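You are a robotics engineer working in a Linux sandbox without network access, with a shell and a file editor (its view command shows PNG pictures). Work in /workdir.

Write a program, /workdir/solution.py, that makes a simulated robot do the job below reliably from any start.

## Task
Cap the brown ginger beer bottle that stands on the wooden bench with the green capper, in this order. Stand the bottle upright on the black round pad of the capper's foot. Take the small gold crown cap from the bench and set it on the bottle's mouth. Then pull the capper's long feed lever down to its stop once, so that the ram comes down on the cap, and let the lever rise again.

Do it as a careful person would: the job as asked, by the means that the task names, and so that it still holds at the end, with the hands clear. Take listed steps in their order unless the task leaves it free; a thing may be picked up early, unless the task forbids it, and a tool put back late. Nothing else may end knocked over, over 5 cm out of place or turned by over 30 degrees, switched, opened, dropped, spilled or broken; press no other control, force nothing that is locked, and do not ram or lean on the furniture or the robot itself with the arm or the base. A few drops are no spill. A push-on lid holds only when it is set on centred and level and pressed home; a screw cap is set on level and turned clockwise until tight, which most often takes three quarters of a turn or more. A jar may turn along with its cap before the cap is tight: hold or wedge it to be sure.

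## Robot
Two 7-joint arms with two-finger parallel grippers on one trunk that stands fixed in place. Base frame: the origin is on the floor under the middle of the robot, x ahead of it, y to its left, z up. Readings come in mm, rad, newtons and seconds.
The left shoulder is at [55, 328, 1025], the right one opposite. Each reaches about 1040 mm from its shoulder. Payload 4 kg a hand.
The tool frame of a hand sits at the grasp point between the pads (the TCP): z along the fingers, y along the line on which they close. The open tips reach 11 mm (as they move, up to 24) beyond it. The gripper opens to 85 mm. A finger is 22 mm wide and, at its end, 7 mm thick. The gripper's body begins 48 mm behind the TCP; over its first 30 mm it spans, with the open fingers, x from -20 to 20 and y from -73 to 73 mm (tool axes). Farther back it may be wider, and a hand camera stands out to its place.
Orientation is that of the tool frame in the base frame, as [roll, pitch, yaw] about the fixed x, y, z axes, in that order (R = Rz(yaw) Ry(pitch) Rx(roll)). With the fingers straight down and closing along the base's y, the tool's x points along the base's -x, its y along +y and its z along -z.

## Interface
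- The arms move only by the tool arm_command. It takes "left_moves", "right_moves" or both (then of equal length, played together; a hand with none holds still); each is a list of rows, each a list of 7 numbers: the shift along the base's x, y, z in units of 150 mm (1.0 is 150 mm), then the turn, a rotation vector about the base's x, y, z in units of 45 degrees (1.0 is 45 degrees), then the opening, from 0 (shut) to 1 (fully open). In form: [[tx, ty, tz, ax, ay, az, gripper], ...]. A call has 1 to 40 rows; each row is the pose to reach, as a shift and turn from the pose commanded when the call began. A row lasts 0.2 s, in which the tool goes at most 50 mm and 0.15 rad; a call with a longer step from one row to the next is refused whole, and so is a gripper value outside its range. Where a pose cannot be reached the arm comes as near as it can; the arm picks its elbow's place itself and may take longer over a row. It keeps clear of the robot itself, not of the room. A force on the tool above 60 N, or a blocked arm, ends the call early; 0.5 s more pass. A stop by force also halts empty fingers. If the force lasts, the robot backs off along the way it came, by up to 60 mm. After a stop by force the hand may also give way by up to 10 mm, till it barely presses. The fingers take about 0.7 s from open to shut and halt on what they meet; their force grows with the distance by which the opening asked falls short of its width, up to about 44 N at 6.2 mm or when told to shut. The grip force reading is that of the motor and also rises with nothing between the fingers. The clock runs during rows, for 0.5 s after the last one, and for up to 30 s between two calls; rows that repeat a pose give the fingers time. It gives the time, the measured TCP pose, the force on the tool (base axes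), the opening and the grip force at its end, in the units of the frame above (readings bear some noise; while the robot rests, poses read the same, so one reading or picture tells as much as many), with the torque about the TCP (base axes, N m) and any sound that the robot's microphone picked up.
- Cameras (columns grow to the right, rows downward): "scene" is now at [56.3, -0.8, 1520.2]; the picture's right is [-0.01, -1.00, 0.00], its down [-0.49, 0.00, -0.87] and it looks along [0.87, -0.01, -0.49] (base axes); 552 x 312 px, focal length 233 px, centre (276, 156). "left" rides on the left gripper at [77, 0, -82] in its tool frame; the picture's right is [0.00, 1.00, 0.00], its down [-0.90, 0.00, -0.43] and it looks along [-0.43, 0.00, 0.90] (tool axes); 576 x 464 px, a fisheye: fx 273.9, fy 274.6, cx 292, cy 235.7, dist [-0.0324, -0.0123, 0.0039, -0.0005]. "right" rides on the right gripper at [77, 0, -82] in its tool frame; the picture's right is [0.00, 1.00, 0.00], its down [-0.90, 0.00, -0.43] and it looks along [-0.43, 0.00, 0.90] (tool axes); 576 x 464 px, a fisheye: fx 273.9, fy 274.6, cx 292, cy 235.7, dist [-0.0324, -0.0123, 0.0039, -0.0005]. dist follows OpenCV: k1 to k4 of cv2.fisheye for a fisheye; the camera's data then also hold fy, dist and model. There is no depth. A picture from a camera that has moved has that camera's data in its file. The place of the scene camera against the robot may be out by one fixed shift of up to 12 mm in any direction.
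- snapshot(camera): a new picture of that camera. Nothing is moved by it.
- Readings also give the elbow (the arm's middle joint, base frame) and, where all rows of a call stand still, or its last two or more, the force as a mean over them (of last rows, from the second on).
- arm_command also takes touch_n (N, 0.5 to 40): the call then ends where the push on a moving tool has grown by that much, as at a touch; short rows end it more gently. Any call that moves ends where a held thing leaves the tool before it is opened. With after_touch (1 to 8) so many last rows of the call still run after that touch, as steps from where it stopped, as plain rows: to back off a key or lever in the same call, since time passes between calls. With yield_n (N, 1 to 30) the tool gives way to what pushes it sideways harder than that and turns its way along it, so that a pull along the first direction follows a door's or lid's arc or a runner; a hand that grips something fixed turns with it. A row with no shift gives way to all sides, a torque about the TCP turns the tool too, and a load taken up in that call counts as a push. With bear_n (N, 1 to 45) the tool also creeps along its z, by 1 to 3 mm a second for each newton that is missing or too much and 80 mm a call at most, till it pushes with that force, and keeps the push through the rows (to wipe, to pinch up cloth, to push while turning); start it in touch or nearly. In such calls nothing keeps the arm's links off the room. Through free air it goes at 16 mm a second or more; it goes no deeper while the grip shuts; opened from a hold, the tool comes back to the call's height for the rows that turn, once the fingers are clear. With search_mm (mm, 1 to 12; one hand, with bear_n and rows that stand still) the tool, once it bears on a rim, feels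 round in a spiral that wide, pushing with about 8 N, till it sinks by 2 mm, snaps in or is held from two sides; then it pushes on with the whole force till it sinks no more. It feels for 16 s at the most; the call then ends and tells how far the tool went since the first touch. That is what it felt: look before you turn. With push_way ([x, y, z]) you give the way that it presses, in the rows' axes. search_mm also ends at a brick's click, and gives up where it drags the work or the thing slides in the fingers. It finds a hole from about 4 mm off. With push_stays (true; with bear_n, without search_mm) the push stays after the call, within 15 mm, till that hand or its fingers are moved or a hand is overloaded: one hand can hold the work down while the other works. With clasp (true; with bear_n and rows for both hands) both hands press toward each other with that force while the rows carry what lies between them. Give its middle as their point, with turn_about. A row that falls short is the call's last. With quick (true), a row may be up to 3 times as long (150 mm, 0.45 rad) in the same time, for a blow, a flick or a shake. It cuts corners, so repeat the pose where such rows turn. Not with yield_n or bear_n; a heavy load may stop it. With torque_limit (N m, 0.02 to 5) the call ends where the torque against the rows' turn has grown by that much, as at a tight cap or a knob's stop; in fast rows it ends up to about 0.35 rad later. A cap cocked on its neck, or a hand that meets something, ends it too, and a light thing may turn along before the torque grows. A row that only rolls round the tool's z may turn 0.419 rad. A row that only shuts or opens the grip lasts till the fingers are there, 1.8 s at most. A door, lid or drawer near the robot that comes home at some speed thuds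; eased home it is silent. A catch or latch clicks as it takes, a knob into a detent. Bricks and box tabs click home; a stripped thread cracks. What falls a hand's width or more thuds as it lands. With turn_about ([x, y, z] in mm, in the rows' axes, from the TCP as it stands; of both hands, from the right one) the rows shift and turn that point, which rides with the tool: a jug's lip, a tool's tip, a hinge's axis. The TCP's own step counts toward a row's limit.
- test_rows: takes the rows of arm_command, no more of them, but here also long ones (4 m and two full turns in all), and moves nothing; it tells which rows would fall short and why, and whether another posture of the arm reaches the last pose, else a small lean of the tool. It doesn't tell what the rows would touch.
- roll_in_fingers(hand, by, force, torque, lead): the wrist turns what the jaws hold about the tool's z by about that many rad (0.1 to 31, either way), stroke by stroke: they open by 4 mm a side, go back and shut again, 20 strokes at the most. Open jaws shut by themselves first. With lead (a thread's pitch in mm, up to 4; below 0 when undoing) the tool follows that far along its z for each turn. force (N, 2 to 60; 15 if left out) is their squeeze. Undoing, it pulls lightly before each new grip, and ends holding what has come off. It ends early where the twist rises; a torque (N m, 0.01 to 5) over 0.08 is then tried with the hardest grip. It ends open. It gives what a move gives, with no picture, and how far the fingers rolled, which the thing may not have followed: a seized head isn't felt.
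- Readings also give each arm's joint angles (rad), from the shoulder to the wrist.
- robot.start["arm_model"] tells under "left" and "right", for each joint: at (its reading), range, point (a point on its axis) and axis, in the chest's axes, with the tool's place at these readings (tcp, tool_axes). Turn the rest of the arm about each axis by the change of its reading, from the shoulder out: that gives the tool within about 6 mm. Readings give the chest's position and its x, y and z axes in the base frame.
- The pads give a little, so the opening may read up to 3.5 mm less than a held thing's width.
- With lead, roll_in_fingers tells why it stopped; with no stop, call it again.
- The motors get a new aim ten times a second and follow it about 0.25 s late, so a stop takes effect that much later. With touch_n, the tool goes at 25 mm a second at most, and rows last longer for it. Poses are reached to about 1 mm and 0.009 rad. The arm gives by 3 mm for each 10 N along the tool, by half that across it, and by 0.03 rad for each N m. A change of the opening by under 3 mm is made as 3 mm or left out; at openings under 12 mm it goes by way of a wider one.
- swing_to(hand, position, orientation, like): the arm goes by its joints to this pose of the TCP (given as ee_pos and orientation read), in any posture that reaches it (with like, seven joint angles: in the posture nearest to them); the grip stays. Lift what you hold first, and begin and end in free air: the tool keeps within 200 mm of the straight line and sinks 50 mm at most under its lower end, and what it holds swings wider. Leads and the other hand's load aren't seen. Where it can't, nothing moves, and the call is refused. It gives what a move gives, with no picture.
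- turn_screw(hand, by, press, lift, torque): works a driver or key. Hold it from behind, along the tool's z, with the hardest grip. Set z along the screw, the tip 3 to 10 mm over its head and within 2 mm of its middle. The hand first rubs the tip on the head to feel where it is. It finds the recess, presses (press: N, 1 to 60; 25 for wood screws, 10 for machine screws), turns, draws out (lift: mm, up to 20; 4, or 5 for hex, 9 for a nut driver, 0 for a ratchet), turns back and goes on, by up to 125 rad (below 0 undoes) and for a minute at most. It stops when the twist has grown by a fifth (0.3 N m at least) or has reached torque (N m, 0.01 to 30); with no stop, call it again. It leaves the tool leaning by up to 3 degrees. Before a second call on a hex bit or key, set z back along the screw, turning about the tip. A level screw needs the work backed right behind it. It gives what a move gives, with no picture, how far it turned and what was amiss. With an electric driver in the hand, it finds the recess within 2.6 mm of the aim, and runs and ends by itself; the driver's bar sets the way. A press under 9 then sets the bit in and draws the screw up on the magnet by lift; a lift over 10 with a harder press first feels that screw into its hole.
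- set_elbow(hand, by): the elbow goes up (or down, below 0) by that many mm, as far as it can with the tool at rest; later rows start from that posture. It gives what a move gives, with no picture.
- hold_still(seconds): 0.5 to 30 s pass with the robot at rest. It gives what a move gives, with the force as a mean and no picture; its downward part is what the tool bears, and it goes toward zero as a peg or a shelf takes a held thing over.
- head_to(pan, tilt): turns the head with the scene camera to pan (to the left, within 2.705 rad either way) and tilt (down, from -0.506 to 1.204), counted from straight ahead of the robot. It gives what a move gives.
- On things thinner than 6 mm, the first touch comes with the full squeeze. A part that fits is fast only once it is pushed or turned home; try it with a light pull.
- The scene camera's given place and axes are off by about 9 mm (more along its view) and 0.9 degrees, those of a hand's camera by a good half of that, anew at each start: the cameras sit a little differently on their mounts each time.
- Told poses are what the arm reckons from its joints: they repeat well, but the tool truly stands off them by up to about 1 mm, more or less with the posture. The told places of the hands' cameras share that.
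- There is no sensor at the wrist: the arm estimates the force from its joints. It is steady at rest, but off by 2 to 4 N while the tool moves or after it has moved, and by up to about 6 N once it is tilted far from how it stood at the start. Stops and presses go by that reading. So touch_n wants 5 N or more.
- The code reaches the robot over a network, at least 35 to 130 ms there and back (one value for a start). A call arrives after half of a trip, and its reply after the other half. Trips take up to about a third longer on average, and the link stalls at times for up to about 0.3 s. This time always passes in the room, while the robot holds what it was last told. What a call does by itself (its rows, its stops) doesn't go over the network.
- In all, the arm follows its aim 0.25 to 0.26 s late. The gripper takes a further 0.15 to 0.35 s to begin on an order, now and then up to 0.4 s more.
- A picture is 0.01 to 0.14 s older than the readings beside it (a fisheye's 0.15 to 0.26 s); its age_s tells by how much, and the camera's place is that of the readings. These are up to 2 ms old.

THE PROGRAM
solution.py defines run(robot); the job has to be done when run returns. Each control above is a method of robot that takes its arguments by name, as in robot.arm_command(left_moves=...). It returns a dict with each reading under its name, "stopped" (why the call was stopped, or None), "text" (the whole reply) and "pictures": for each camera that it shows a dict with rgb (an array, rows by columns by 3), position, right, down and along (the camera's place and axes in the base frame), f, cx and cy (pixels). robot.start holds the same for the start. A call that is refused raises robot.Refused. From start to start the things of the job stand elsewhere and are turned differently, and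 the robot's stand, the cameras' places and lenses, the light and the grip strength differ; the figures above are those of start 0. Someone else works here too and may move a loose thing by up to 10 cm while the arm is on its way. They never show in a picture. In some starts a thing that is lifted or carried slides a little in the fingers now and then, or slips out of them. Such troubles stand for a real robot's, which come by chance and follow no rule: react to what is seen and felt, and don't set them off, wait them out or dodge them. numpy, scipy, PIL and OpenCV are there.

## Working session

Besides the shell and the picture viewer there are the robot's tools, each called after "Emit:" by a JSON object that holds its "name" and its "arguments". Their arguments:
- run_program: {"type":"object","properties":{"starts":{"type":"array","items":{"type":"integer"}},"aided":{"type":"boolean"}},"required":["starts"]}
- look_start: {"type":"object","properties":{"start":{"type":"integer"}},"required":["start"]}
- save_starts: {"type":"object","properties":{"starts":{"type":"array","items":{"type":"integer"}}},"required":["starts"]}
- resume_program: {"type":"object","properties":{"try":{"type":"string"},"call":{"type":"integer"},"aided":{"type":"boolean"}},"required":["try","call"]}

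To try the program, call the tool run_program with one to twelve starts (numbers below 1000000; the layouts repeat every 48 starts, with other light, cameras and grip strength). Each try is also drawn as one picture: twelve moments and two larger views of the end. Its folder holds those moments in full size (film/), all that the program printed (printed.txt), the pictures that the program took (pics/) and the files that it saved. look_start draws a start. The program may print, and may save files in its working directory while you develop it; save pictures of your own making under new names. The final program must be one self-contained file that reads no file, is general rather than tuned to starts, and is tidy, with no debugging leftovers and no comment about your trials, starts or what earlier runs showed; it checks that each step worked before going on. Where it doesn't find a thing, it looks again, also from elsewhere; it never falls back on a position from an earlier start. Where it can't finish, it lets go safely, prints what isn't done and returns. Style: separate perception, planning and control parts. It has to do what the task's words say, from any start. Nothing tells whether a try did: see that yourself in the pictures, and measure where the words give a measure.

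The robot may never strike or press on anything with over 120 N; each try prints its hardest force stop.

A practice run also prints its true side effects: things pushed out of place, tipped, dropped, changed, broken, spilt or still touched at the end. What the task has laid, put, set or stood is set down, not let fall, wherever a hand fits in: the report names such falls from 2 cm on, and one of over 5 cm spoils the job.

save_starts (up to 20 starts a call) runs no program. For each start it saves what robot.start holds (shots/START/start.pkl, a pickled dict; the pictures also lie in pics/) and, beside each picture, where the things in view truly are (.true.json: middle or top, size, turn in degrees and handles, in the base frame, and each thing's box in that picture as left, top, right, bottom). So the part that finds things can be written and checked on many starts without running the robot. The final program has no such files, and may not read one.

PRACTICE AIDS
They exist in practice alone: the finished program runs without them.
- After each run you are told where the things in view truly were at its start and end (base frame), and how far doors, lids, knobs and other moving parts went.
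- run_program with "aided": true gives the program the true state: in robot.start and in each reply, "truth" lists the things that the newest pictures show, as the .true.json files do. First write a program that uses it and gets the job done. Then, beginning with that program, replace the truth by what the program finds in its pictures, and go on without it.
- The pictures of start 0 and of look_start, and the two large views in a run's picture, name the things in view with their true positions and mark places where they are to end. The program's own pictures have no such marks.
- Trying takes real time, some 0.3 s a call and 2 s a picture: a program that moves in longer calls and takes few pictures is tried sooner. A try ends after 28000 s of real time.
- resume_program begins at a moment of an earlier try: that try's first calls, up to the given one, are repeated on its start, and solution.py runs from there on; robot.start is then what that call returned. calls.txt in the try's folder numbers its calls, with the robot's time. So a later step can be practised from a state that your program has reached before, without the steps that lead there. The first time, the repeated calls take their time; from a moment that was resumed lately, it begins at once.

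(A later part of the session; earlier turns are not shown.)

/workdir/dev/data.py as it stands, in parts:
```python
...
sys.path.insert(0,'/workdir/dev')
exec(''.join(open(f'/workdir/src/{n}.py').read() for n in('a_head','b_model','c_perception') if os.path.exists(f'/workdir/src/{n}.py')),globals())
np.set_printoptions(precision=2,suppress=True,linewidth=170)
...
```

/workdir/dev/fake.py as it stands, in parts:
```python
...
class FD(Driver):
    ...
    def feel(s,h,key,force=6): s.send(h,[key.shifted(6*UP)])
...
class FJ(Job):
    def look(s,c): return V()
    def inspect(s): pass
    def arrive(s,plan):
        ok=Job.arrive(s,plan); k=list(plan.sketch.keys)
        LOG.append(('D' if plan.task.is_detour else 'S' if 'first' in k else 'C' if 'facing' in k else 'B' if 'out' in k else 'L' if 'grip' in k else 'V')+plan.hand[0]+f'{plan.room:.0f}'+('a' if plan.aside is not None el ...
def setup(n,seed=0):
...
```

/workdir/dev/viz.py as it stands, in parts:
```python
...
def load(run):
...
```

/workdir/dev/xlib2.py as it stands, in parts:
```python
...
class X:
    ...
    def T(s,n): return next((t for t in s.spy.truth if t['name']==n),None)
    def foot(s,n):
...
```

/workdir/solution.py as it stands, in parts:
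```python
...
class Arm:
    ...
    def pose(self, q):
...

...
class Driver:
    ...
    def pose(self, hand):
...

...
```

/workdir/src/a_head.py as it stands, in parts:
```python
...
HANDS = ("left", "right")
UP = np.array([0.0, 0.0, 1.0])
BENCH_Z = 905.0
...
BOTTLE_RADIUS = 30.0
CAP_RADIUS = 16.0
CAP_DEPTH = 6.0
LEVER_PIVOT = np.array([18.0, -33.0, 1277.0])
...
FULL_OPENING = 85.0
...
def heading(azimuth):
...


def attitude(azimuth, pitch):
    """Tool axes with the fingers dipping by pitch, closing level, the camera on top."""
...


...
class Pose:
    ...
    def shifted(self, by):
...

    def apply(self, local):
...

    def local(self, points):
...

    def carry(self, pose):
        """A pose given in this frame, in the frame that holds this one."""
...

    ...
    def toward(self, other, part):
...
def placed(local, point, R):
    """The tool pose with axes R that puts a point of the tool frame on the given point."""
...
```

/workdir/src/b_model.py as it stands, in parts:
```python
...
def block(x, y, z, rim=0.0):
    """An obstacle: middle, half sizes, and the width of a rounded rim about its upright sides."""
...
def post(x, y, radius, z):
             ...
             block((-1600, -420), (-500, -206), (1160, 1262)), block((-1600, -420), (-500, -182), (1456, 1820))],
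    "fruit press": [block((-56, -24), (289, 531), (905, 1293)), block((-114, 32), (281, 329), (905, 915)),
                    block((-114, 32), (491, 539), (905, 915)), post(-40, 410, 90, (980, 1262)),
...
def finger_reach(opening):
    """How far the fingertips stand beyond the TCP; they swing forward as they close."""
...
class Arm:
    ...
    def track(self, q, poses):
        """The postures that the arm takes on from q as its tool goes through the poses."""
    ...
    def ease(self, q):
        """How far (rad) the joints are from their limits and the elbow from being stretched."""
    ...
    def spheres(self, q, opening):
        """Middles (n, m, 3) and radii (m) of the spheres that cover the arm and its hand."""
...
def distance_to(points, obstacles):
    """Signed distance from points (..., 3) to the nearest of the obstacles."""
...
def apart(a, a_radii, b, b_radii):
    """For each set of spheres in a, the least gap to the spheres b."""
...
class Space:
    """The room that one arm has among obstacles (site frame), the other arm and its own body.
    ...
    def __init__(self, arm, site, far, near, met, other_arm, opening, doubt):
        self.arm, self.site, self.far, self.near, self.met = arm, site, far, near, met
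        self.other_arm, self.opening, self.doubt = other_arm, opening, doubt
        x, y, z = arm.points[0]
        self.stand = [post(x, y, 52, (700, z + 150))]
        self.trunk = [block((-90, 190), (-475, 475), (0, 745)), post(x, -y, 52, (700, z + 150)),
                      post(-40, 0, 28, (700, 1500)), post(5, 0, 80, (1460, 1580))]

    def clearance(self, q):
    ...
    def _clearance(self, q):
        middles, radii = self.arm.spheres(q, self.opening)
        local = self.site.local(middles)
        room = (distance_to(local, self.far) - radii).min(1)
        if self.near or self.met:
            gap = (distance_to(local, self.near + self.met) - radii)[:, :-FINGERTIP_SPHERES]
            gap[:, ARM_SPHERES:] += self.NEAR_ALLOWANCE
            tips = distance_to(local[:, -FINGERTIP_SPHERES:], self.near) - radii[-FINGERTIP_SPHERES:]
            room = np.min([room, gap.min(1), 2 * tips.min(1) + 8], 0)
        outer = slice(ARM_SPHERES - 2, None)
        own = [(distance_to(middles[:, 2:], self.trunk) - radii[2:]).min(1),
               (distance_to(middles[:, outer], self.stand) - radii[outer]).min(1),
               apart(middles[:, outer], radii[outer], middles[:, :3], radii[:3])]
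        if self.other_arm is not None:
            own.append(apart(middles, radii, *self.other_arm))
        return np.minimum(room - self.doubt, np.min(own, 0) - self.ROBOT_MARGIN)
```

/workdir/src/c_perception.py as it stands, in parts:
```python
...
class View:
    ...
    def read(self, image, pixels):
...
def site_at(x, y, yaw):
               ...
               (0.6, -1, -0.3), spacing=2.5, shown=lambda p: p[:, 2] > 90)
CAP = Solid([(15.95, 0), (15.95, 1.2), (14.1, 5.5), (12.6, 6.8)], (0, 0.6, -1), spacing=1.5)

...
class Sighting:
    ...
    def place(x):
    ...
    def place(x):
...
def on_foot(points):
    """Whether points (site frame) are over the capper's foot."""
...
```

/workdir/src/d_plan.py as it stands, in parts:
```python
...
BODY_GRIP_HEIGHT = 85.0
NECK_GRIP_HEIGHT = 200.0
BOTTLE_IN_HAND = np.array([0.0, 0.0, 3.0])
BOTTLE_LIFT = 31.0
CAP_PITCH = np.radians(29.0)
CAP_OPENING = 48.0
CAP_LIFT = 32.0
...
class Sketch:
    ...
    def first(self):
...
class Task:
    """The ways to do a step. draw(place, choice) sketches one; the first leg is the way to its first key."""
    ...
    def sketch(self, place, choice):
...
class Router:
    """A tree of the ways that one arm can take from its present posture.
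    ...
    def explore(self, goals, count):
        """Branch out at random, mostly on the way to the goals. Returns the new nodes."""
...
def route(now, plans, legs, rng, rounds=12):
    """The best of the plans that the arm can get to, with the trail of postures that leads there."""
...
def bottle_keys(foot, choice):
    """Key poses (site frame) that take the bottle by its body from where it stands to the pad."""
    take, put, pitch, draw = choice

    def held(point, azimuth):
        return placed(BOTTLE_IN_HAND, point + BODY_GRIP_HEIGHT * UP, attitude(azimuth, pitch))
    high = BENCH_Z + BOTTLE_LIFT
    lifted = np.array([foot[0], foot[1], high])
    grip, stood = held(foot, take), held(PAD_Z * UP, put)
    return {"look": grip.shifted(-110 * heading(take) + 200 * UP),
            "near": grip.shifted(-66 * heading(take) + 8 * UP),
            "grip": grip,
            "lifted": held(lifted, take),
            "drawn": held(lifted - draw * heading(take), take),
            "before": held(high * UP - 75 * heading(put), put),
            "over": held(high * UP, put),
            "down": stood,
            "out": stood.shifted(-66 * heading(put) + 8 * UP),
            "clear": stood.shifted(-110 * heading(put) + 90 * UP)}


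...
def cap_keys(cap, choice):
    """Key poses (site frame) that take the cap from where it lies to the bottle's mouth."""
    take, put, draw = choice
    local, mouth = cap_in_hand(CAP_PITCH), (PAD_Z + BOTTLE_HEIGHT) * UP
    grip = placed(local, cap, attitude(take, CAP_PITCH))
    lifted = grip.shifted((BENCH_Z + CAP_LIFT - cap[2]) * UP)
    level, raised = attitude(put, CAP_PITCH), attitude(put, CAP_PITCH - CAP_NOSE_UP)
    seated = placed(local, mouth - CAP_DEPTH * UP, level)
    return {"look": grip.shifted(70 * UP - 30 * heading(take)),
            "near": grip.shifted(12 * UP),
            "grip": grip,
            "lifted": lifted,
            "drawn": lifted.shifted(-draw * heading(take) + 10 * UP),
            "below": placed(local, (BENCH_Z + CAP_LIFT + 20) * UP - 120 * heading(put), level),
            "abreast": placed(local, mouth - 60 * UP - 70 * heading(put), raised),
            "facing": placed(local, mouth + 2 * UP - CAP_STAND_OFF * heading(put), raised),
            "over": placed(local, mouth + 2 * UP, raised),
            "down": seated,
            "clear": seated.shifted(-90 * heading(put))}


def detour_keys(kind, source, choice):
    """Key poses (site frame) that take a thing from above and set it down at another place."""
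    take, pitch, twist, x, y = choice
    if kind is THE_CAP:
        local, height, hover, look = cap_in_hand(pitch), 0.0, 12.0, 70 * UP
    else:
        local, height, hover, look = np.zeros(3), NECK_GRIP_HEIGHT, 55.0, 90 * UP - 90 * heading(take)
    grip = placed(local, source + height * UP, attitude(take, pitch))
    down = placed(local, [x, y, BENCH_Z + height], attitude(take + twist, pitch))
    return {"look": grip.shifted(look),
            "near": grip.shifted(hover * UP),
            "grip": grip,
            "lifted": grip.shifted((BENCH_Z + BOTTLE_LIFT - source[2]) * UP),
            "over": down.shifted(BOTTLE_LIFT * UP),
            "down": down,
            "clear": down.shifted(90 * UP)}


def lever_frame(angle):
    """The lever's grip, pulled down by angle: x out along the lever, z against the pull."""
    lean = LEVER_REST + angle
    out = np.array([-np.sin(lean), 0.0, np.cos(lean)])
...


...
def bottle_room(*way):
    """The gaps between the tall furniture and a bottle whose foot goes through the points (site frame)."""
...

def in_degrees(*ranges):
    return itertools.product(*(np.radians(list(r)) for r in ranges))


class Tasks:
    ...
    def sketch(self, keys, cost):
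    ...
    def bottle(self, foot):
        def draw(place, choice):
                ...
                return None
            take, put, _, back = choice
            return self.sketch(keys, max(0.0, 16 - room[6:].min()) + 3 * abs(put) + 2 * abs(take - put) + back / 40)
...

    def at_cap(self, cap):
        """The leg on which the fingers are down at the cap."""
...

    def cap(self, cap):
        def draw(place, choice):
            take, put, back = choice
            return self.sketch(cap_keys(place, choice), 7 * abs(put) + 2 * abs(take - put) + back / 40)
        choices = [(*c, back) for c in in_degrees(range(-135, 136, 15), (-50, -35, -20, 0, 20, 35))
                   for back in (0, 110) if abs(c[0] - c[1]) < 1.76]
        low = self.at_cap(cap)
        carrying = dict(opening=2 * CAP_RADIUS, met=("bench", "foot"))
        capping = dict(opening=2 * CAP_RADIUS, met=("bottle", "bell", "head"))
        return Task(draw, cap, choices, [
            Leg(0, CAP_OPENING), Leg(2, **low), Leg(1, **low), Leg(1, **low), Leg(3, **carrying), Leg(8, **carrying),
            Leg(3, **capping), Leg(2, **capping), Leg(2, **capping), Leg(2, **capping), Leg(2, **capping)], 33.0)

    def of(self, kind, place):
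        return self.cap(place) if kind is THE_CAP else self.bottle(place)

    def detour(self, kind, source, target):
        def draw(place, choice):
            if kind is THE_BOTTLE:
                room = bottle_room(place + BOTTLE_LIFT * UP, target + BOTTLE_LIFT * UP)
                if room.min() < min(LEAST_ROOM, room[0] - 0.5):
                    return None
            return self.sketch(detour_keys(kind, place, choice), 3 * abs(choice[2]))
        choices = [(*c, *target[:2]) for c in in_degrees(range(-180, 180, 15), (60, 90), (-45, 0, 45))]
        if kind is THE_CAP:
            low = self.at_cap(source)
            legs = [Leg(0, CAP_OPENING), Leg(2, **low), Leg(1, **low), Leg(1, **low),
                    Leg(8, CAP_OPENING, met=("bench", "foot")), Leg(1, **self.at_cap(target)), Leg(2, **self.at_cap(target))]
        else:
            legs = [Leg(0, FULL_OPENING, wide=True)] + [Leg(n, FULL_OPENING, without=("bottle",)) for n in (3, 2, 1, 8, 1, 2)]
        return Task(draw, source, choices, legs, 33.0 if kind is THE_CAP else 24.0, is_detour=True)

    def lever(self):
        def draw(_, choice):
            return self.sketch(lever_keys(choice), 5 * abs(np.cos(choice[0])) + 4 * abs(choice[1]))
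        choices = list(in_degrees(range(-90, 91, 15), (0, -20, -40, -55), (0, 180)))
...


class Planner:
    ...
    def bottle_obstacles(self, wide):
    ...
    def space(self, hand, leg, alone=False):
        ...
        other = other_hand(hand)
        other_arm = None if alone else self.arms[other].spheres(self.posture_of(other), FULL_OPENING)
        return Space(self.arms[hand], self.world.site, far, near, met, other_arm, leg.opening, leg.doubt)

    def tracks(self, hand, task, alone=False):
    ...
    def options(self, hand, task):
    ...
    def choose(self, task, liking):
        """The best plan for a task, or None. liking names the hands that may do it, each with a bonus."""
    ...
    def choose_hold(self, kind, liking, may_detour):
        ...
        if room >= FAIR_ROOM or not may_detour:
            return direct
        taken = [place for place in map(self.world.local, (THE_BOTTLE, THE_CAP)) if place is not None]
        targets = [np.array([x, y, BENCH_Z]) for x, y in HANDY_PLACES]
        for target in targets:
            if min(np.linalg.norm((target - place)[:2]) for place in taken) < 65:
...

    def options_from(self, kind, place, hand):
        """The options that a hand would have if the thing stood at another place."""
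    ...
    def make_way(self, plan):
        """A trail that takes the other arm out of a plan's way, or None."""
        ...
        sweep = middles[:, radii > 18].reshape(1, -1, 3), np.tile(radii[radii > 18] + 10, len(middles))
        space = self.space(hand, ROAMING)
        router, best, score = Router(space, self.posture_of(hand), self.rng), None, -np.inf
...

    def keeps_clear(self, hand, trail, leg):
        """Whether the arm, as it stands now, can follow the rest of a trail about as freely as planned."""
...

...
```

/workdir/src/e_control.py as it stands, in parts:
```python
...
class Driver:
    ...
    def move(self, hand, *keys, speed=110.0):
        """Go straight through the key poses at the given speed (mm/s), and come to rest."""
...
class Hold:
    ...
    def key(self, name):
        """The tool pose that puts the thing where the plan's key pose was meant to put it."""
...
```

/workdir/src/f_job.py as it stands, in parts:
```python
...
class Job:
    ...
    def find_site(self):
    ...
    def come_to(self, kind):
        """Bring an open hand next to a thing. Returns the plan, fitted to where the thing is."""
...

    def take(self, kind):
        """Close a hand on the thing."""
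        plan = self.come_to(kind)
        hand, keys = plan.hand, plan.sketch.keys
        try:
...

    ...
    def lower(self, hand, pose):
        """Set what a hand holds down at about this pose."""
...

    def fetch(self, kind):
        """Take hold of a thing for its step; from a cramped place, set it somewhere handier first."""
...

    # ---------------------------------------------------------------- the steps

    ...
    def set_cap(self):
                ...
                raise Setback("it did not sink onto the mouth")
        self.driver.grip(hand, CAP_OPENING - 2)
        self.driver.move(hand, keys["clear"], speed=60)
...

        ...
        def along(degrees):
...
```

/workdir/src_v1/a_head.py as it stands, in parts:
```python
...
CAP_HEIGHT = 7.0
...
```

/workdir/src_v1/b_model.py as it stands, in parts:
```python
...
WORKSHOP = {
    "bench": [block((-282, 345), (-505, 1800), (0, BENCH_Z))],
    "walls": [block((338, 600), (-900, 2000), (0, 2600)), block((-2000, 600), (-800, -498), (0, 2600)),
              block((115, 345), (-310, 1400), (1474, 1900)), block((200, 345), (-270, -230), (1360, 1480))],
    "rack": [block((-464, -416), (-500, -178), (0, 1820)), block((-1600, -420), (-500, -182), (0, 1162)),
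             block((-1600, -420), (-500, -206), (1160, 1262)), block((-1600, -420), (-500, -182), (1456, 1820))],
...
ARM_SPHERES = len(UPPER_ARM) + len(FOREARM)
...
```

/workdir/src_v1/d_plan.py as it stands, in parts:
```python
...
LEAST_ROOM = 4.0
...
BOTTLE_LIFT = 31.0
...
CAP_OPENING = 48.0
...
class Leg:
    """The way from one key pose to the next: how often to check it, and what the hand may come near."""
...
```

View /workdir/pics/a.png

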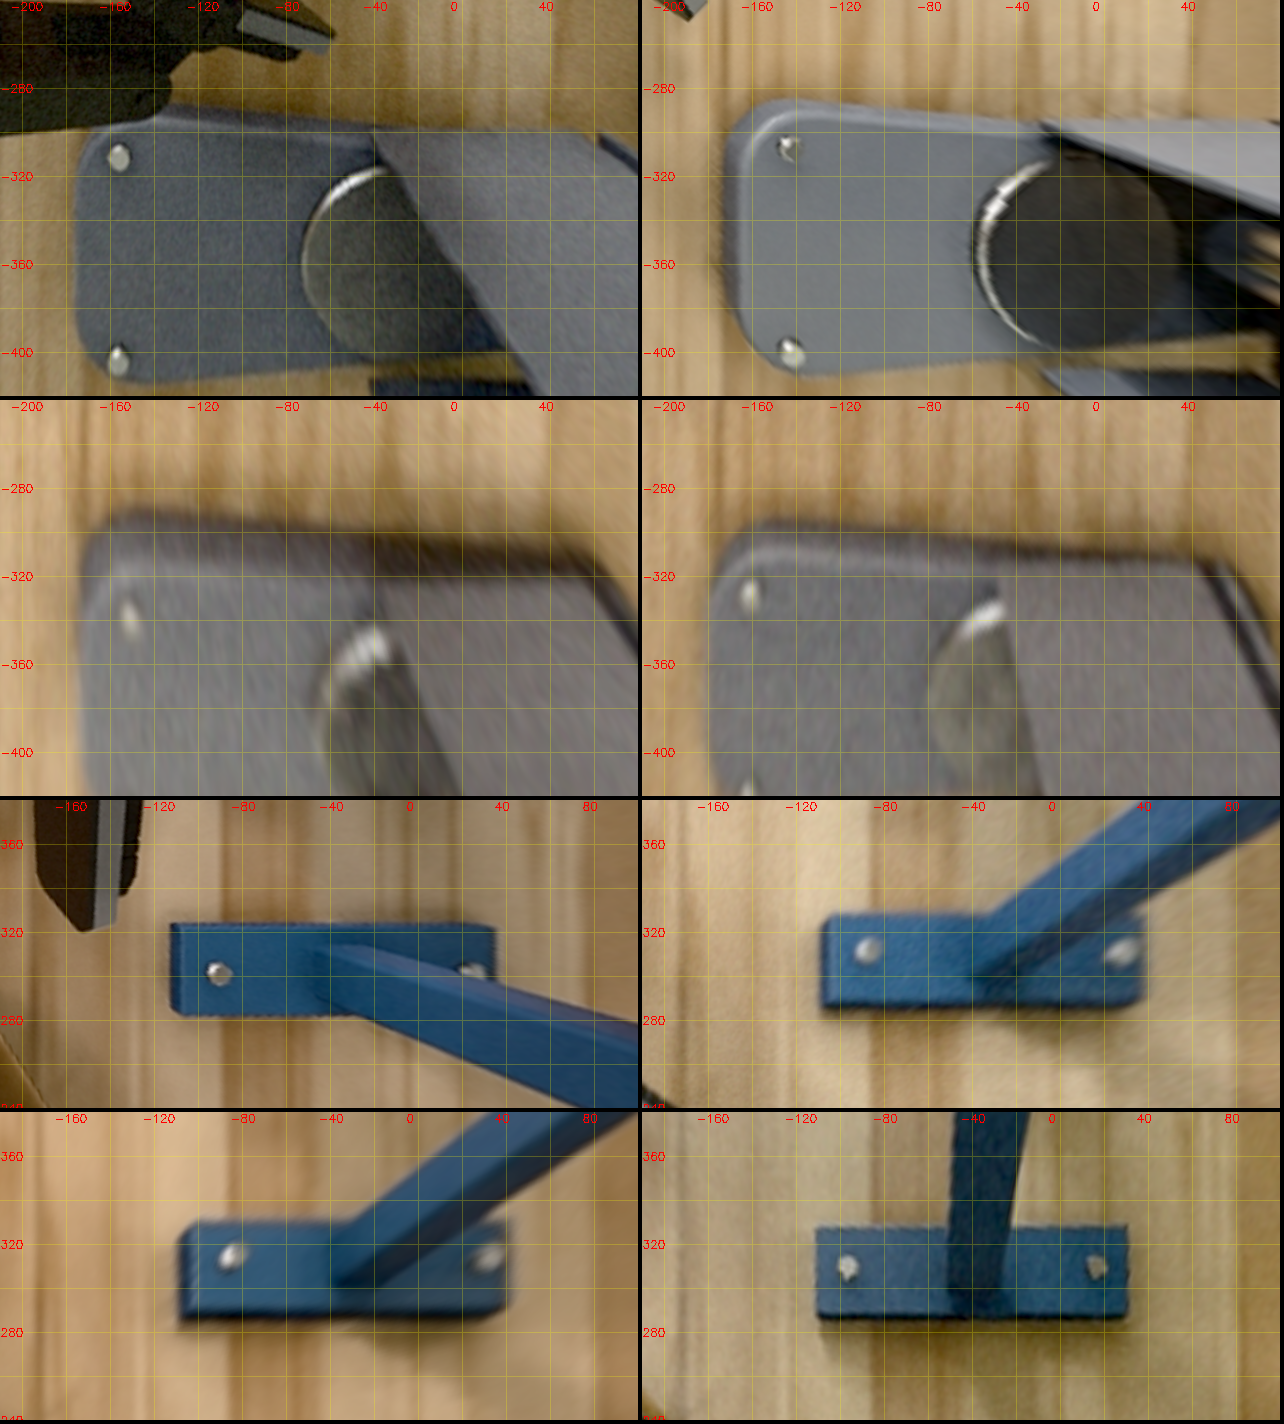

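```bash
cd /workdir; export OMP_NUM_THREADS=1
cat > dev/ed.py <<'E'
def sub(name,*pairs):
    p=f'/workdir/src/{name}.py'; s=open(p).read()
    for a,b in zip(pairs[::2],pairs[1::2]):
        if isinstance(a,tuple):
            i=s.index(a[0]); j=s.index(a[1],i); s=s[:i]+b+s[j:]
        else:
            assert s.count(a)==1,(name,a,s.count(a)); s=s.replace(a,b)
    open(p,'w').write(s)
E
cd dev; python - <<'E'
from ed import sub
sub('b_model',('    "fruit press": [','    "stock"'),'''    "fruit press": [block((-52, -28), (293, 527), (905, 1293)), post(-40, 410, 90, (980, 1262)),
                    block((-160, -40), (398, 422), (960, 1020)), post(-40, 410, 12, (1290, 1445)),
                    block((-130, 10), (365, 455), (1285, 1360))],
    "can crusher": [block((-48, 48), (-392, -288), (905, 1285)), post(-40, -340, 45, (905, 1285)),
                    block((-84, 48), (-390, -290), (1040, 1285)), block((-66, -5), (-390, -325), (1280, 1450))],
    "plates": [block((-146, 20), (-368, -315), (905, 921), 30), block((-112, 32), (285, 325), (905, 915)),
               block((-112, 32), (495, 535), (905, 915))],
''')
sub('d_plan',('def detour_keys(','def lever_frame'),'''def shift_keys(foot, choice):
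    """Key poses (site frame) that take the bottle by its neck and stand it at another place."""
    take, pitch, twist, x, y = choice
    grip = Pose(foot + NECK_GRIP_HEIGHT * UP, attitude(take, pitch))
    down = Pose(np.array([x, y, BENCH_Z + NECK_GRIP_HEIGHT]), attitude(take + twist, pitch))
    return {"look": grip.shifted(90 * UP - 90 * heading(take)),
            "near": grip.shifted(50 * UP - 20 * heading(take)),
            "grip": grip,
            "lifted": grip.shifted((BENCH_Z + BOTTLE_LIFT - foot[2]) * UP),
            "over": down.shifted(BOTTLE_LIFT * UP),
            "down": down,
            "clear": down.shifted(90 * UP - 30 * heading(take + twist))}


def slide_keys(cap, choice):
    """Key poses (site frame) that put the shut fingers' lowest corner on the cap and slide it along."""
    take, pitch, twist, x, y = choice
    corner = np.array([-11.0, 0.0, finger_reach(0.0)])
    grip = placed(corner, cap + CAP_HEIGHT * UP, attitude(take, pitch))
    down = placed(corner, [x, y, cap[2] + CAP_HEIGHT], attitude(take + twist, pitch))
    return {"look": grip.shifted(70 * UP - 30 * heading(take)), "near": grip.shifted(20 * UP), "grip": grip,
            "down": down, "clear": down.shifted(70 * UP)}


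''',
('    def at_cap(self','    def lever(self'),'''    def cap(self, cap):
        def draw(place, choice):
            take, put, back = choice
            return self.sketch(cap_keys(place, choice), 7 * abs(put) + 2 * abs(take - put) + back / 40)
        choices = [(*c, back) for c in in_degrees(range(-135, 136, 15), (-50, -35, -20, 0, 20, 35))
                   for back in (0, 110) if abs(c[0] - c[1]) < 1.76]
        low = down_at(cap, CAP_OPENING)
        carrying = dict(opening=2 * CAP_RADIUS, met=("bench", "foot", "plates"))
        capping = dict(opening=2 * CAP_RADIUS, met=("bottle", "bell", "head"))
        legs = [Leg(0, CAP_OPENING), Leg(2, **low), Leg(1, **low), Leg(1, **low), Leg(3, **carrying),
                Leg(8, **carrying), Leg(3, **capping)] + 4 * [Leg(2, **capping)]
        return Task(draw, cap, choices, legs, width=33.0)

    def of(self, kind, place):
        return self.cap(place) if kind is THE_CAP else self.bottle(place)

    def detour(self, kind, source, target):
        """The task of bringing a thing to another place on the bench; None if it can't go straight there."""
        if kind is THE_CAP:
            blocks = [b for name in WORKSHOP if name != "bench" for b in WORKSHOP[name]]
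            room = distance_to(np.linspace(source, target, 30) + 4 * UP, blocks) - CAP_RADIUS
            keys, width, shut = slide_keys, 0.0, down_at(source, 0.0)
            legs = [Leg(0, CAP_OPENING), Leg(2, **down_at(source, CAP_OPENING))] + [Leg(n, **shut) for n in (1, 8, 2)]
        else:
            room = bottle_room(source + BOTTLE_LIFT * UP, target + BOTTLE_LIFT * UP)
            keys, width = shift_keys, 24.0
            legs = [Leg(0, NECK_OPENING, wide=True)]
            legs += [Leg(n, NECK_OPENING, near=("fruit press",), without=("bottle",)) for n in (3, 2, 1, 8, 1, 2)]
        if room.min() < min(LEAST_ROOM, room[0] - 0.5) or kind is THE_CAP and on_foot(source):
            return None
        choices = [(*c, *target[:2]) for c in in_degrees(range(-135, 136, 15), (30, 50, 70), (-40, 0, 40))]
        return Task(lambda place, choice: self.sketch(keys(place, choice), 4 * abs(choice[2])),
                    source, choices, legs, width, is_detour=True)

''',
'def in_degrees(','''def down_at(cap, opening):
    """How a leg is checked on which the fingers are down at the cap."""
    under, beside = (("foot",), ()) if on_foot(cap) else ((), ("foot",))
    return dict(opening=opening, near=("bottle", "plates", "can crusher") + beside, met=("bench",) + under)


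def in_degrees(''',
('        for target in targets:','        return direct\n\n    def options_from'),'''        for target in sorted(targets, key=lambda target: np.linalg.norm(target - source)):
            task = self.tasks.detour(kind, source, target)
            if task is None or min(np.linalg.norm((target - place)[:2]) for place in taken) < 60:
                continue
            later = (plan for hand in liking for plan in self.options_from(kind, target, hand)[:1])
            if any(plan.room > max(room + 10, FAIR_ROOM + 3) for plan in later):
                detour = self.choose(task, liking)
                if detour and detour.room > room + 6:
                    return detour
''',
'NECK_GRIP_HEIGHT = 200.0\n','NECK_GRIP_HEIGHT = 198.0\nNECK_OPENING = 55.0\n','CAP_OPENING = 48.0','CAP_OPENING = 44.0')
sub('a_head','CAP_DEPTH =','CAP_HEIGHT = 6.8\nCAP_DEPTH =')
sub('c_perception','(12.6, 6.8)','(12.6, CAP_HEIGHT)')
sub('f_job','''    def take(self, kind):
        """Close a hand on the thing."""
        plan = self.come_to(kind)
''','''    def take(self, kind, plan):
        """Close the hand on the thing."""
''',
('    def fetch(self','    # ---------------------------------------------------------------- the steps'),'''    def shift_bottle(self, plan):
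        hold = self.take(THE_BOTTLE, plan)
        with self.carrying(hold):
            self.carry(hold, "lifted", "over")
            self.lower(plan.hand, hold.key("down"))
        self.driver.grip(plan.hand, NECK_OPENING)
        self.world.places[THE_BOTTLE] = hold.key("down").apply(hold.seen.p)
        self.driver.move(plan.hand, hold.key("clear"), speed=80)

    def slide_cap(self, plan):
        hand, keys = plan.hand, plan.sketch.keys
        self.driver.grip(hand, 0.0)
        self.driver.feel(hand, keys["grip"].shifted(-5 * UP))
        depth = self.driver.aim[hand].p - keys["grip"].p
        self.driver.move(hand, keys["down"].shifted(depth), speed=35)
        self.world.places[THE_CAP] = plan.place + keys["down"].p - keys["grip"].p
        self.driver.move(hand, keys["clear"], speed=80)

    def fetch(self, kind):
        """Take hold of a thing for its step; from a cramped place, bring it somewhere handier first."""
        while (plan := self.come_to(kind)).task.is_detour:
            self.detours[kind] += 1
            (self.slide_cap if kind is THE_CAP else self.shift_bottle)(plan)
        return self.take(kind, plan)

''','CAP_OPENING - 2','CAP_OPENING')
s=open('fake.py').read()
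s=s.replace('''    def inspect(s): pass
''','''    def inspect(s): pass
    def slide_cap(s,plan): Job.slide_cap(s,plan); T[THE_CAP]=s.world.places[THE_CAP]; T[THE_CAP][2]=905; s.driver.held=None; LOG.append(str(s.world.local(THE_CAP)[:2]))
    def shift_bottle(s,plan): Job.shift_bottle(s,plan); LOG.append(str(s.world.local(THE_BOTTLE)[:2]))
''')
open('fake.py','w').write(s)
E
cat > diag.py <<'E'
from fake import *
def limits(pl,hand,task,plan):
    arm=pl.arms[hand]; q=plan.posture; K=list(plan.sketch.keys.items()); out=[]
    for k,leg in enumerate(task.legs):
        Q=q[None] if k==0 else arm.track(q,[K[k-1][1].toward(K[k][1],t) for t in np.linspace(0,1,8)[1:]])[1:]; q=Q[-1]
        sp=pl.space(hand,leg,True); c=sp.clearance(Q); i=c.argmin(); M,r=arm.spheres(Q[i],leg.opening); loc=pl.world.site.local(M[0])
        obs={**WORKSHOP,'bottle':pl.bottle_obstacles(leg.wide)}; g={}
        for n,b in obs.items():
            if n in leg.without: continue
            d=distance_to(loc,b)-r
            if n in leg.near+leg.met: d[ARM_SPHERES:]+=20; d[-6:]=2*(d[-6:]-20)+8 if n in leg.near else 99
            g[n]=(d.min(),d.argmin())
        n=min(g,key=g.get); out.append((c[i],f"{K[k][0]}:{c[i]:.0f}({n+'#'+str(g[n][1]) if g[n][0]-leg.doubt<c[i]+.5 else 'self'})"))
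    return ' '.join(t for c,t in sorted(out)[:3])
if __name__=='__main__':
  for a in sys.argv[1:]:
    n,what=a.split(':'); job=setup(int(n)); job.find_site(); pl=job.planner; kind=THE_CAP if what=='c' else THE_BOTTLE
    if what=='c': job.world.places[THE_BOTTLE]=job.world.site.apply([0,0,923])
    task=pl.tasks.of(kind,job.world.local(kind)); print(a,'shoulders',[job.world.site.local(pl.arms[h].points[1]) for h in HANDS],'tcp',[job.world.site.local(job.driver.aim[h].p) for h in HANDS])
    for h in HANDS:
        O=pl.options(h,task); print(' ',h,len(O),end=' ')
        if not O: print(); continue
        print(np.degrees(O[0].sketch.choice[:3]),f'score {O[0].score:.0f}',limits(pl,h,task,O[0]))
        for alone in(False,True):
            P=route(pl.posture_of(h),O,pl.tracks(h,task,alone),pl.rng)
            print('     alone' if alone else '     both',P and (f'{P.room:.0f}/{P.score:.0f}',len(P.trail),limits(pl,h,task,P),alone and pl.make_way(P) is not None))
E
python diag.py 1:b 11:b 21:b 24:b 18:c 21:c 25:c 33:c 6:c
```

```text
1:b shoulders [array([-535.,  659., 1025.]), array([-535.,    2., 1025.])] tcp [array([-217.,  666., 1129.]), array([-216.,   -5., 1129.])]
  left 0 
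  right 2 [90. 25. 27.] score 3 clear:6(rack#11) near:7(rack#6) down:9(rack#6)
     both None
     alone ('7/-4', 104, 'clear:7(rack#11) over:18(column#40) down:29(column#40)', True)
11:b shoulders [array([-877.,  558., 1025.]), array([-413.,   94., 1025.])] tcp [array([-663.,  782., 1129.]), array([-189.,  307., 1130.])]
  left 0 
  right 11 [60. 25. 27.] score 5 clear:6(rack#11) grip:16(fruit press#39) lifted:17(fruit press#39)
     both ('6/2', 55, 'clear:6(rack#11) grip:16(fruit press#39) lifted:17(fruit press#39)', False)
     alone None
21:b shoulders [array([-535.,  658., 1025.]), array([-535.,    2., 1025.])] tcp [array([-216.,  665., 1130.]), array([-216.,   -5., 1129.])]
  left 80 [ 0.  0. 12.] score 40 before:31(self) over:34(column#39) clear:36(self)
     both ('5/10', 84, 'over:5(column#39) down:9(column#39) out:18(column#39)', False)
     alone ('31/43', 65, 'before:31(self) over:34(column#39) clear:36(self)', False)
  right 33 [-15. -25.  27.] score 21 over:18(column#39) grip:20(fruit press#22) drawn:21(fruit press#22)
     both ('18/19', 61, 'over:18(column#39) grip:20(fruit press#22) drawn:21(fruit press#22)', False)
     alone ('18/23', 31, 'over:18(column#39) grip:20(fruit press#22) drawn:21(fruit press#22)', True)
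24:b shoulders [array([-370.,  473., 1025.]), array([-828.,   -0., 1025.])] tcp [array([-139.,  253., 1129.]), array([-566., -160., 1286.])]
  left 0 
  right 0 
18:c shoulders [array([-412.,  515., 1025.]), array([-884.,   49., 1025.])] tcp [array([-189.,  303., 1129.]), array([-615., -110., 1129.])]
  left 43 [0. 0. 0.] score 22 grip:12(foot#39) lifted:16(foot#39) near:22(foot#37)
     both ('12/22', 63, 'grip:12(foot#39) lifted:16(foot#39) near:22(foot#37)', False)
     alone ('12/23', 59, 'grip:12(foot#39) lifted:16(foot#39) near:22(foot#37)', True)
  right 15 [0. 0. 0.] score 23 grip:12(foot#39) lifted:16(foot#39) near:22(foot#37)
     both ('12/22', 35, 'grip:12(foot#39) lifted:16(foot#39) near:22(foot#37)', False)
     alone ('12/25', 39, 'grip:12(foot#39) lifted:16(foot#39) near:22(foot#37)', True)
21:c shoulders [array([-535.,  658., 1025.]), array([-535.,    2., 1025.])] tcp [array([-216.,  665., 1130.]), array([-216.,   -5., 1129.])]
  left 32 [-15. -20.   0.] score 32 grip:24(foot#39) lifted:26(self) down:27(bell#31)
     both None
     alone ('24/31', 67, 'grip:24(foot#39) lifted:26(self) down:27(bell#31)', False)
  right 0 
25:c shoulders [array([-370.,  473., 1025.]), array([-828.,    0., 1025.])] tcp [array([-139.,  253., 1129.]), array([-566., -160., 1286.])]
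  left 46 [-60.   0.   0.] score 33 grip:24(plates#40) lifted:26(plates#40) down:27(bell#31)
     both ('24/30', 71, 'grip:24(plates#40) lifted:26(plates#40) down:27(bell#32)', False)
     alone ('24/34', 48, 'grip:24(plates#40) lifted:26(plates#40) down:27(bell#31)', True)
  right 35 [-60. -20.   0.] score 28 grip:24(plates#40) lifted:26(plates#40) down:27(bell#31)
     both ('14/24', 41, 'grip:14(plates#40) lifted:18(plates#40) near:23(plates#38)', False)
     alone ('24/32', 65, 'grip:24(plates#40) lifted:26(plates#40) down:27(bell#31)', True)
33:c shoulders [array([-469.,  474., 1025.]), array([-927.,    0., 1025.])] tcp [array([-238.,  253., 1130.]), array([-665., -160., 1286.])]
  left 46 [ -60.    0. 6303.] score 19 grip:13(plates#40) lifted:16(plates#40) near:18(can crusher#40)
     both ('13/19', 55, 'grip:13(plates#40) lifted:16(plates#40) near:18(can crusher#40)', False)
     alone ('13/18', 59, 'grip:13(plates#40) lifted:16(plates#40) near:18(can crusher#40)', True)
  right 0 
6:c shoulders [array([-412.,  515., 1025.]), array([-884.,   49., 1025.])] tcp [array([-189.,  302., 1129.]), array([-615., -110., 1129.])]
  left 80 [-75.   0.   0.] score 35 down:27(bell#31) over:32(bell#31) grip:35(bench#23)
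     both ('27/36', 43, 'down:27(bell#31) grip:30(plates#33) over:32(bell#31)', False)
     alone ('27/37', 45, 'down:27(bell#31) grip:30(plates#33) over:32(bell#31)', True)
  right 31 [-90.   0.   0.] score 33 down:27(bell#31) grip:30(plates#33) over:32(bell#31)
     both ('27/33', 92, 'down:27(bell#31) grip:30(plates#33) over:32(bell#31)', False)
     alone ('27/35', 48, 'down:27(bell#31) grip:30(plates#33) over:32(bell#31)', True)
```

```bash
cd /workdir/dev; export OMP_NUM_THREADS=1; python - <<'E'
from ed import sub
sub('d_plan','take, put, pitch, draw = choice\n\n    def held','take, put, pitch, back, stand_off = choice\n\n    def held',
'grip.shifted(-110 * heading(take) + 200 * UP)','grip.shifted(-stand_off * heading(take) + 200 * UP)',
'held(lifted - draw * heading(take), take)','held(lifted - back * heading(take), take)',
'stood.shifted(-110 * heading(put) + 90 * UP)}','stood.shifted(-85 * heading(put) + 110 * UP)}',
'take, put, draw = choice\n    local','take, put, back = choice\n    local','lifted.shifted(-draw * heading','lifted.shifted(-back * heading',
('            take, put, _, back = choice','    def cap(self'),'''            take, put, _, back, stand_off = choice
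            cost = 3 * abs(put) + 2 * abs(take - put) + back / 40 + (110 - stand_off) / 10
            return self.sketch(keys, cost + max(0.0, 16 - room[6:].min()))
        choices = [(*c, *more) for c in in_degrees(range(-135, 136, 15), (-50, -35, -20, 0, 20, 35, 50), (12, 27))
                   for more in ((0, 110), (90, 110), (0, 66)) if abs(c[0] - c[1]) < 1.6]
        close = dict(near=("column", "fruit press"), met=("bell",), without=("bottle",))
        legs = [Leg(0, FULL_OPENING, wide=True), Leg(5, FULL_OPENING, near=("bottle",)), Leg(2, FULL_OPENING, **close)]
        legs += [Leg(n, 2 * BOTTLE_RADIUS, **close) for n in (1, 2, 8, 2)]
        legs += [Leg(n, FULL_OPENING, **close) for n in (1, 2, 2)]
        return Task(draw, foot, choices, legs, width=59.0)

''',
('        other_arm = None if alone','        return Space('),'''        middles, radii = self.arms[other].spheres(self.posture_of(other), FULL_OPENING)
        other_arm = (middles[:, :1], radii[:1]) if alone else (middles, radii)
''',
('        space = self.space(hand, ROAMING)','    def keeps_clear'),'''        space, now = self.space(hand, ROAMING), self.posture_of(hand)

        def gaps(postures):
            return np.array([apart(*space.arm.spheres(q, FULL_OPENING), *sweep)[0] for q in postures])
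        goals = np.clip(now + self.rng.normal(0, 1.1, (3000, 7)), space.arm.low + 0.3, space.arm.high - 0.3)
        goals = goals[(space.clearance(goals) > 35) & (space.arm.ease(goals) > 0.25)]
        goals = goals[np.argsort(np.abs(goals - now).max(1))[:400]]
        widths = gaps(goals)
        enough = min(40.0, widths.max(initial=0) - 4)
        if enough < 6:
            return None
        router, best, score = Router(space, now, self.rng), None, -np.inf
        for k in range(12):
            nodes = router.explore(goals[widths > enough][:40], 110)
            for node, gap in zip(nodes, gaps(router.nodes[nodes])):
                merit = min(gap - enough, 70) / 8 + min(router.rooms[node], 70) / 10 - router.costs[node]
                if gap > enough and merit > score:
                    best, score = router.trails[node], merit
            if score > 12 - 2 * k:
                break
        return best

''')
sub('b_model','        if self.other_arm is not None:\n            own.append(apart(middles, radii, *self.other_arm))\n','','apart(middles[:, outer], radii[outer], middles[:, :3], radii[:3])]','apart(middles[:, outer], radii[outer], middles[:, :3], radii[:3]),\n               apart(middles, radii, *self.other_arm)]',
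'(0, 745)), post(x, -y, 52, (700, z + 150)),','(0, 745)), post(x, -y, 52, (700, z + 150)),')
E
(timeout 560 python fake.py 0 1 10 11 12 18 21 > /tmp/f1.txt 2>&1 &  timeout 560 python fake.py 0 22 24 25 29 32 33 > /tmp/f2.txt 2>&1; wait); cat /tmp/f1.txt /tmp/f2.txt
```

```text
1 [-179.  271.] [ -28. -188.] Sr53 Br23 Dr44 [-110. -135.] Cr19 Lr52 17s
10 [-230.  286.] [-229.   87.] Sl41 Bl27 Cl23 Lr45a 16s
11 [  1. 243.] [-160. -239.] Sr46 Br31 Dr53 [-110. -135.] Cr23 Lr40 13s
12 [-202.  304.] [-160. -268.] Sl41 Bl32 Cl25a Ll40 12s
18 [-229.   24.] [-145.  -66.] Sr25 Br46 Dr36 [-110. -135.] Cr27 Lr44 11s
21 [ -9. 184.] [-152.   28.] Sr60 Br32 Dr22 [-195.   95.] Cr20 Lr52 28s
22 [-210.  120.] [-204.    1.] Sl41 Bl33 Cl23 Ll50a 14s
24 [-23. 255.] [ -16. -186.] Sr58 Br15a Cr27 Lr48 60s
25 [-188.  140.] [-113. -253.] Sr44 Br46 Cr27 Lr37 8s
29 [-65. 157.] [ 25. -67.] Sl30 Bl46 Dl13 [ -30. -125.] Cl27 Ll50 12s
32 [-235.   57.] [-111.   77.] Sr41 Br46 Dr31 [-195.   95.] Cr27 Ll52a 20s
33 [-46. 122.] [ -21. -259.] Sl45 Bl34 Dl24 [ -37. -133.] Cl27 Ll36 12s
```

```bash
cd /workdir/dev; cat > spy.py <<'E'


# ---- development harness
import pickle,sys,traceback
np.set_printoptions(precision=1,suppress=True,linewidth=170)
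NAMES={THE_BOTTLE:'ginger beer bottle',THE_CAP:'crown cap'}
class Spy:
    def __init__(s,robot):
        s.r=robot; s.start=dict(robot.start); s.Refused=robot.Refused; s.log=[('start',robot.start)]; s.known={}; s.job=None; s.inhand={}; s.n=0; s.lines=[]
        if 'arm_model' not in s.start: s.start['arm_model']=pickle.load(open('/workdir/shots/0/start.pkl','rb'))['arm_model']
        s.note(robot.start)
    def say(s,*a): s.lines.append(' '.join(map(str,a)))
    def note(s,r):
        for t in r.get('truth') or []:
            if t['name']=='bottle capper foot': s.site=site_at(*t['top'][:2],np.radians(t['yaw']+90))
        for k,n in NAMES.items():
            t=next((t for t in r.get('truth') or [] if t['name']==n),None)
            if not t: continue
            old=s.known.get(k); s.known[k]=t
            if not s.job or not old: continue
            d=s.job.driver; c=np.array(t['centre']); h=min(HANDS,key=lambda h:np.linalg.norm(d.pose(h).p-c)); far=np.linalg.norm(d.pose(h).p-c)
            if d.opening[h]==0 and far<45 and d.width(h)>10:
                now=d.pose(h).local(c)
                if s.inhand.get(k) is not None and np.linalg.norm(now-s.inhand[k])>2.2: s.say('SLID',k.name,now-s.inhand[k],'tilt',t['tilt'])
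                s.inhand[k]=now
            else:
                if s.inhand.get(k) is None and np.linalg.norm(c-old['centre'])>4: s.say(f'MOVED[{s.n}]',k.name,s.site.local(old['centre']).round(),'->',s.site.local(c).round(),'tilt',t['tilt'],'hand',round(np.linalg.norm(d.pose(h).p-old['centre'])))
                s.inhand[k]=None
    def __getattr__(s,n):
        def f(**kw):
            r=getattr(s.r,n)(**kw); s.n+=1
            fr=sys._getframe(); names=[]
            while fr: names.append(fr.f_code.co_name); fr=fr.f_back
            s.log.append((n+':'+'<'.join([x for x in names if hasattr(Job,x) and x not in('run','look')][:2]),dict(r,kw=kw))); s.note(r)
            if r.get('stopped') and 'touch_n' not in kw: s.say(f'STOP[{s.n}]',r['stopped'][:120])
            return r
        return f
class Watched(Job):
    def arrive(s,plan):
        ok=Job.arrive(s,plan); k=list(plan.sketch.keys)
        s.driver.robot.say(('D' if plan.task.is_detour else 'S' if 'first' in k else 'C' if 'facing' in k else 'B' if 'out' in k else 'L' if 'grip' in k else 'V')+plan.hand[0]+f'{plan.room:.0f}'+('a' if plan.aside is not None else '')+('' if ok else '!')); return ok
    def take(s,kind,plan):
        spy=s.driver.robot; n=spy.n; hold=Job.take(s,kind,plan); spy.say(f'[{n}]w{hold.width}'); return hold
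    def stand_bottle(s):
        Job.stand_bottle(s); spy=s.driver.robot
        spy.say(f'[{spy.n}]stood',s.world.local(THE_BOTTLE)[:2],spy.known and spy.site.local(spy.known[THE_BOTTLE]['centre'])[:2])
    def set_cap(s):
        Job.set_cap(s); spy=s.driver.robot
        spy.say(f'[{spy.n}]capped',spy.known and (np.subtract(spy.known[THE_CAP]['centre'],spy.known[THE_BOTTLE]['centre']),spy.known[THE_CAP]['tilt']))
_print=print
def run(robot):
    spy=Spy(robot); job=spy.job=Watched(spy); globals()['print']=lambda *a:spy.say(f'\n[{spy.n}]',*a,'\n'); globals()['SAY']=spy.say
    try: globals().get('HOOK',lambda job:job.run())(job)
    except Exception: spy.say(traceback.format_exc()[-900:])
    finally:
        _print(' '.join(spy.lines),f"t={job.driver.reading['time_s']}")
        S=getattr(spy,'site',job.world.site); pickle.dump((S.R,S.p,spy.log),open('log.pkl','wb')); pickle.dump((job.world.site.p,job.world.site.R,job.mounts),open('mounts.pkl','wb'))
E
cat > mk.sh <<'E'
#!/bin/bash
# mk.sh [extra dev files...]
cd /workdir; cat src/*.py > solution.py; for f in "$@"; do cat dev/$f.py >> solution.py; done; python -c "import ast;ast.parse(open('solution.py').read())"
E
./mk.sh spy
```

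```text
(no output)
```

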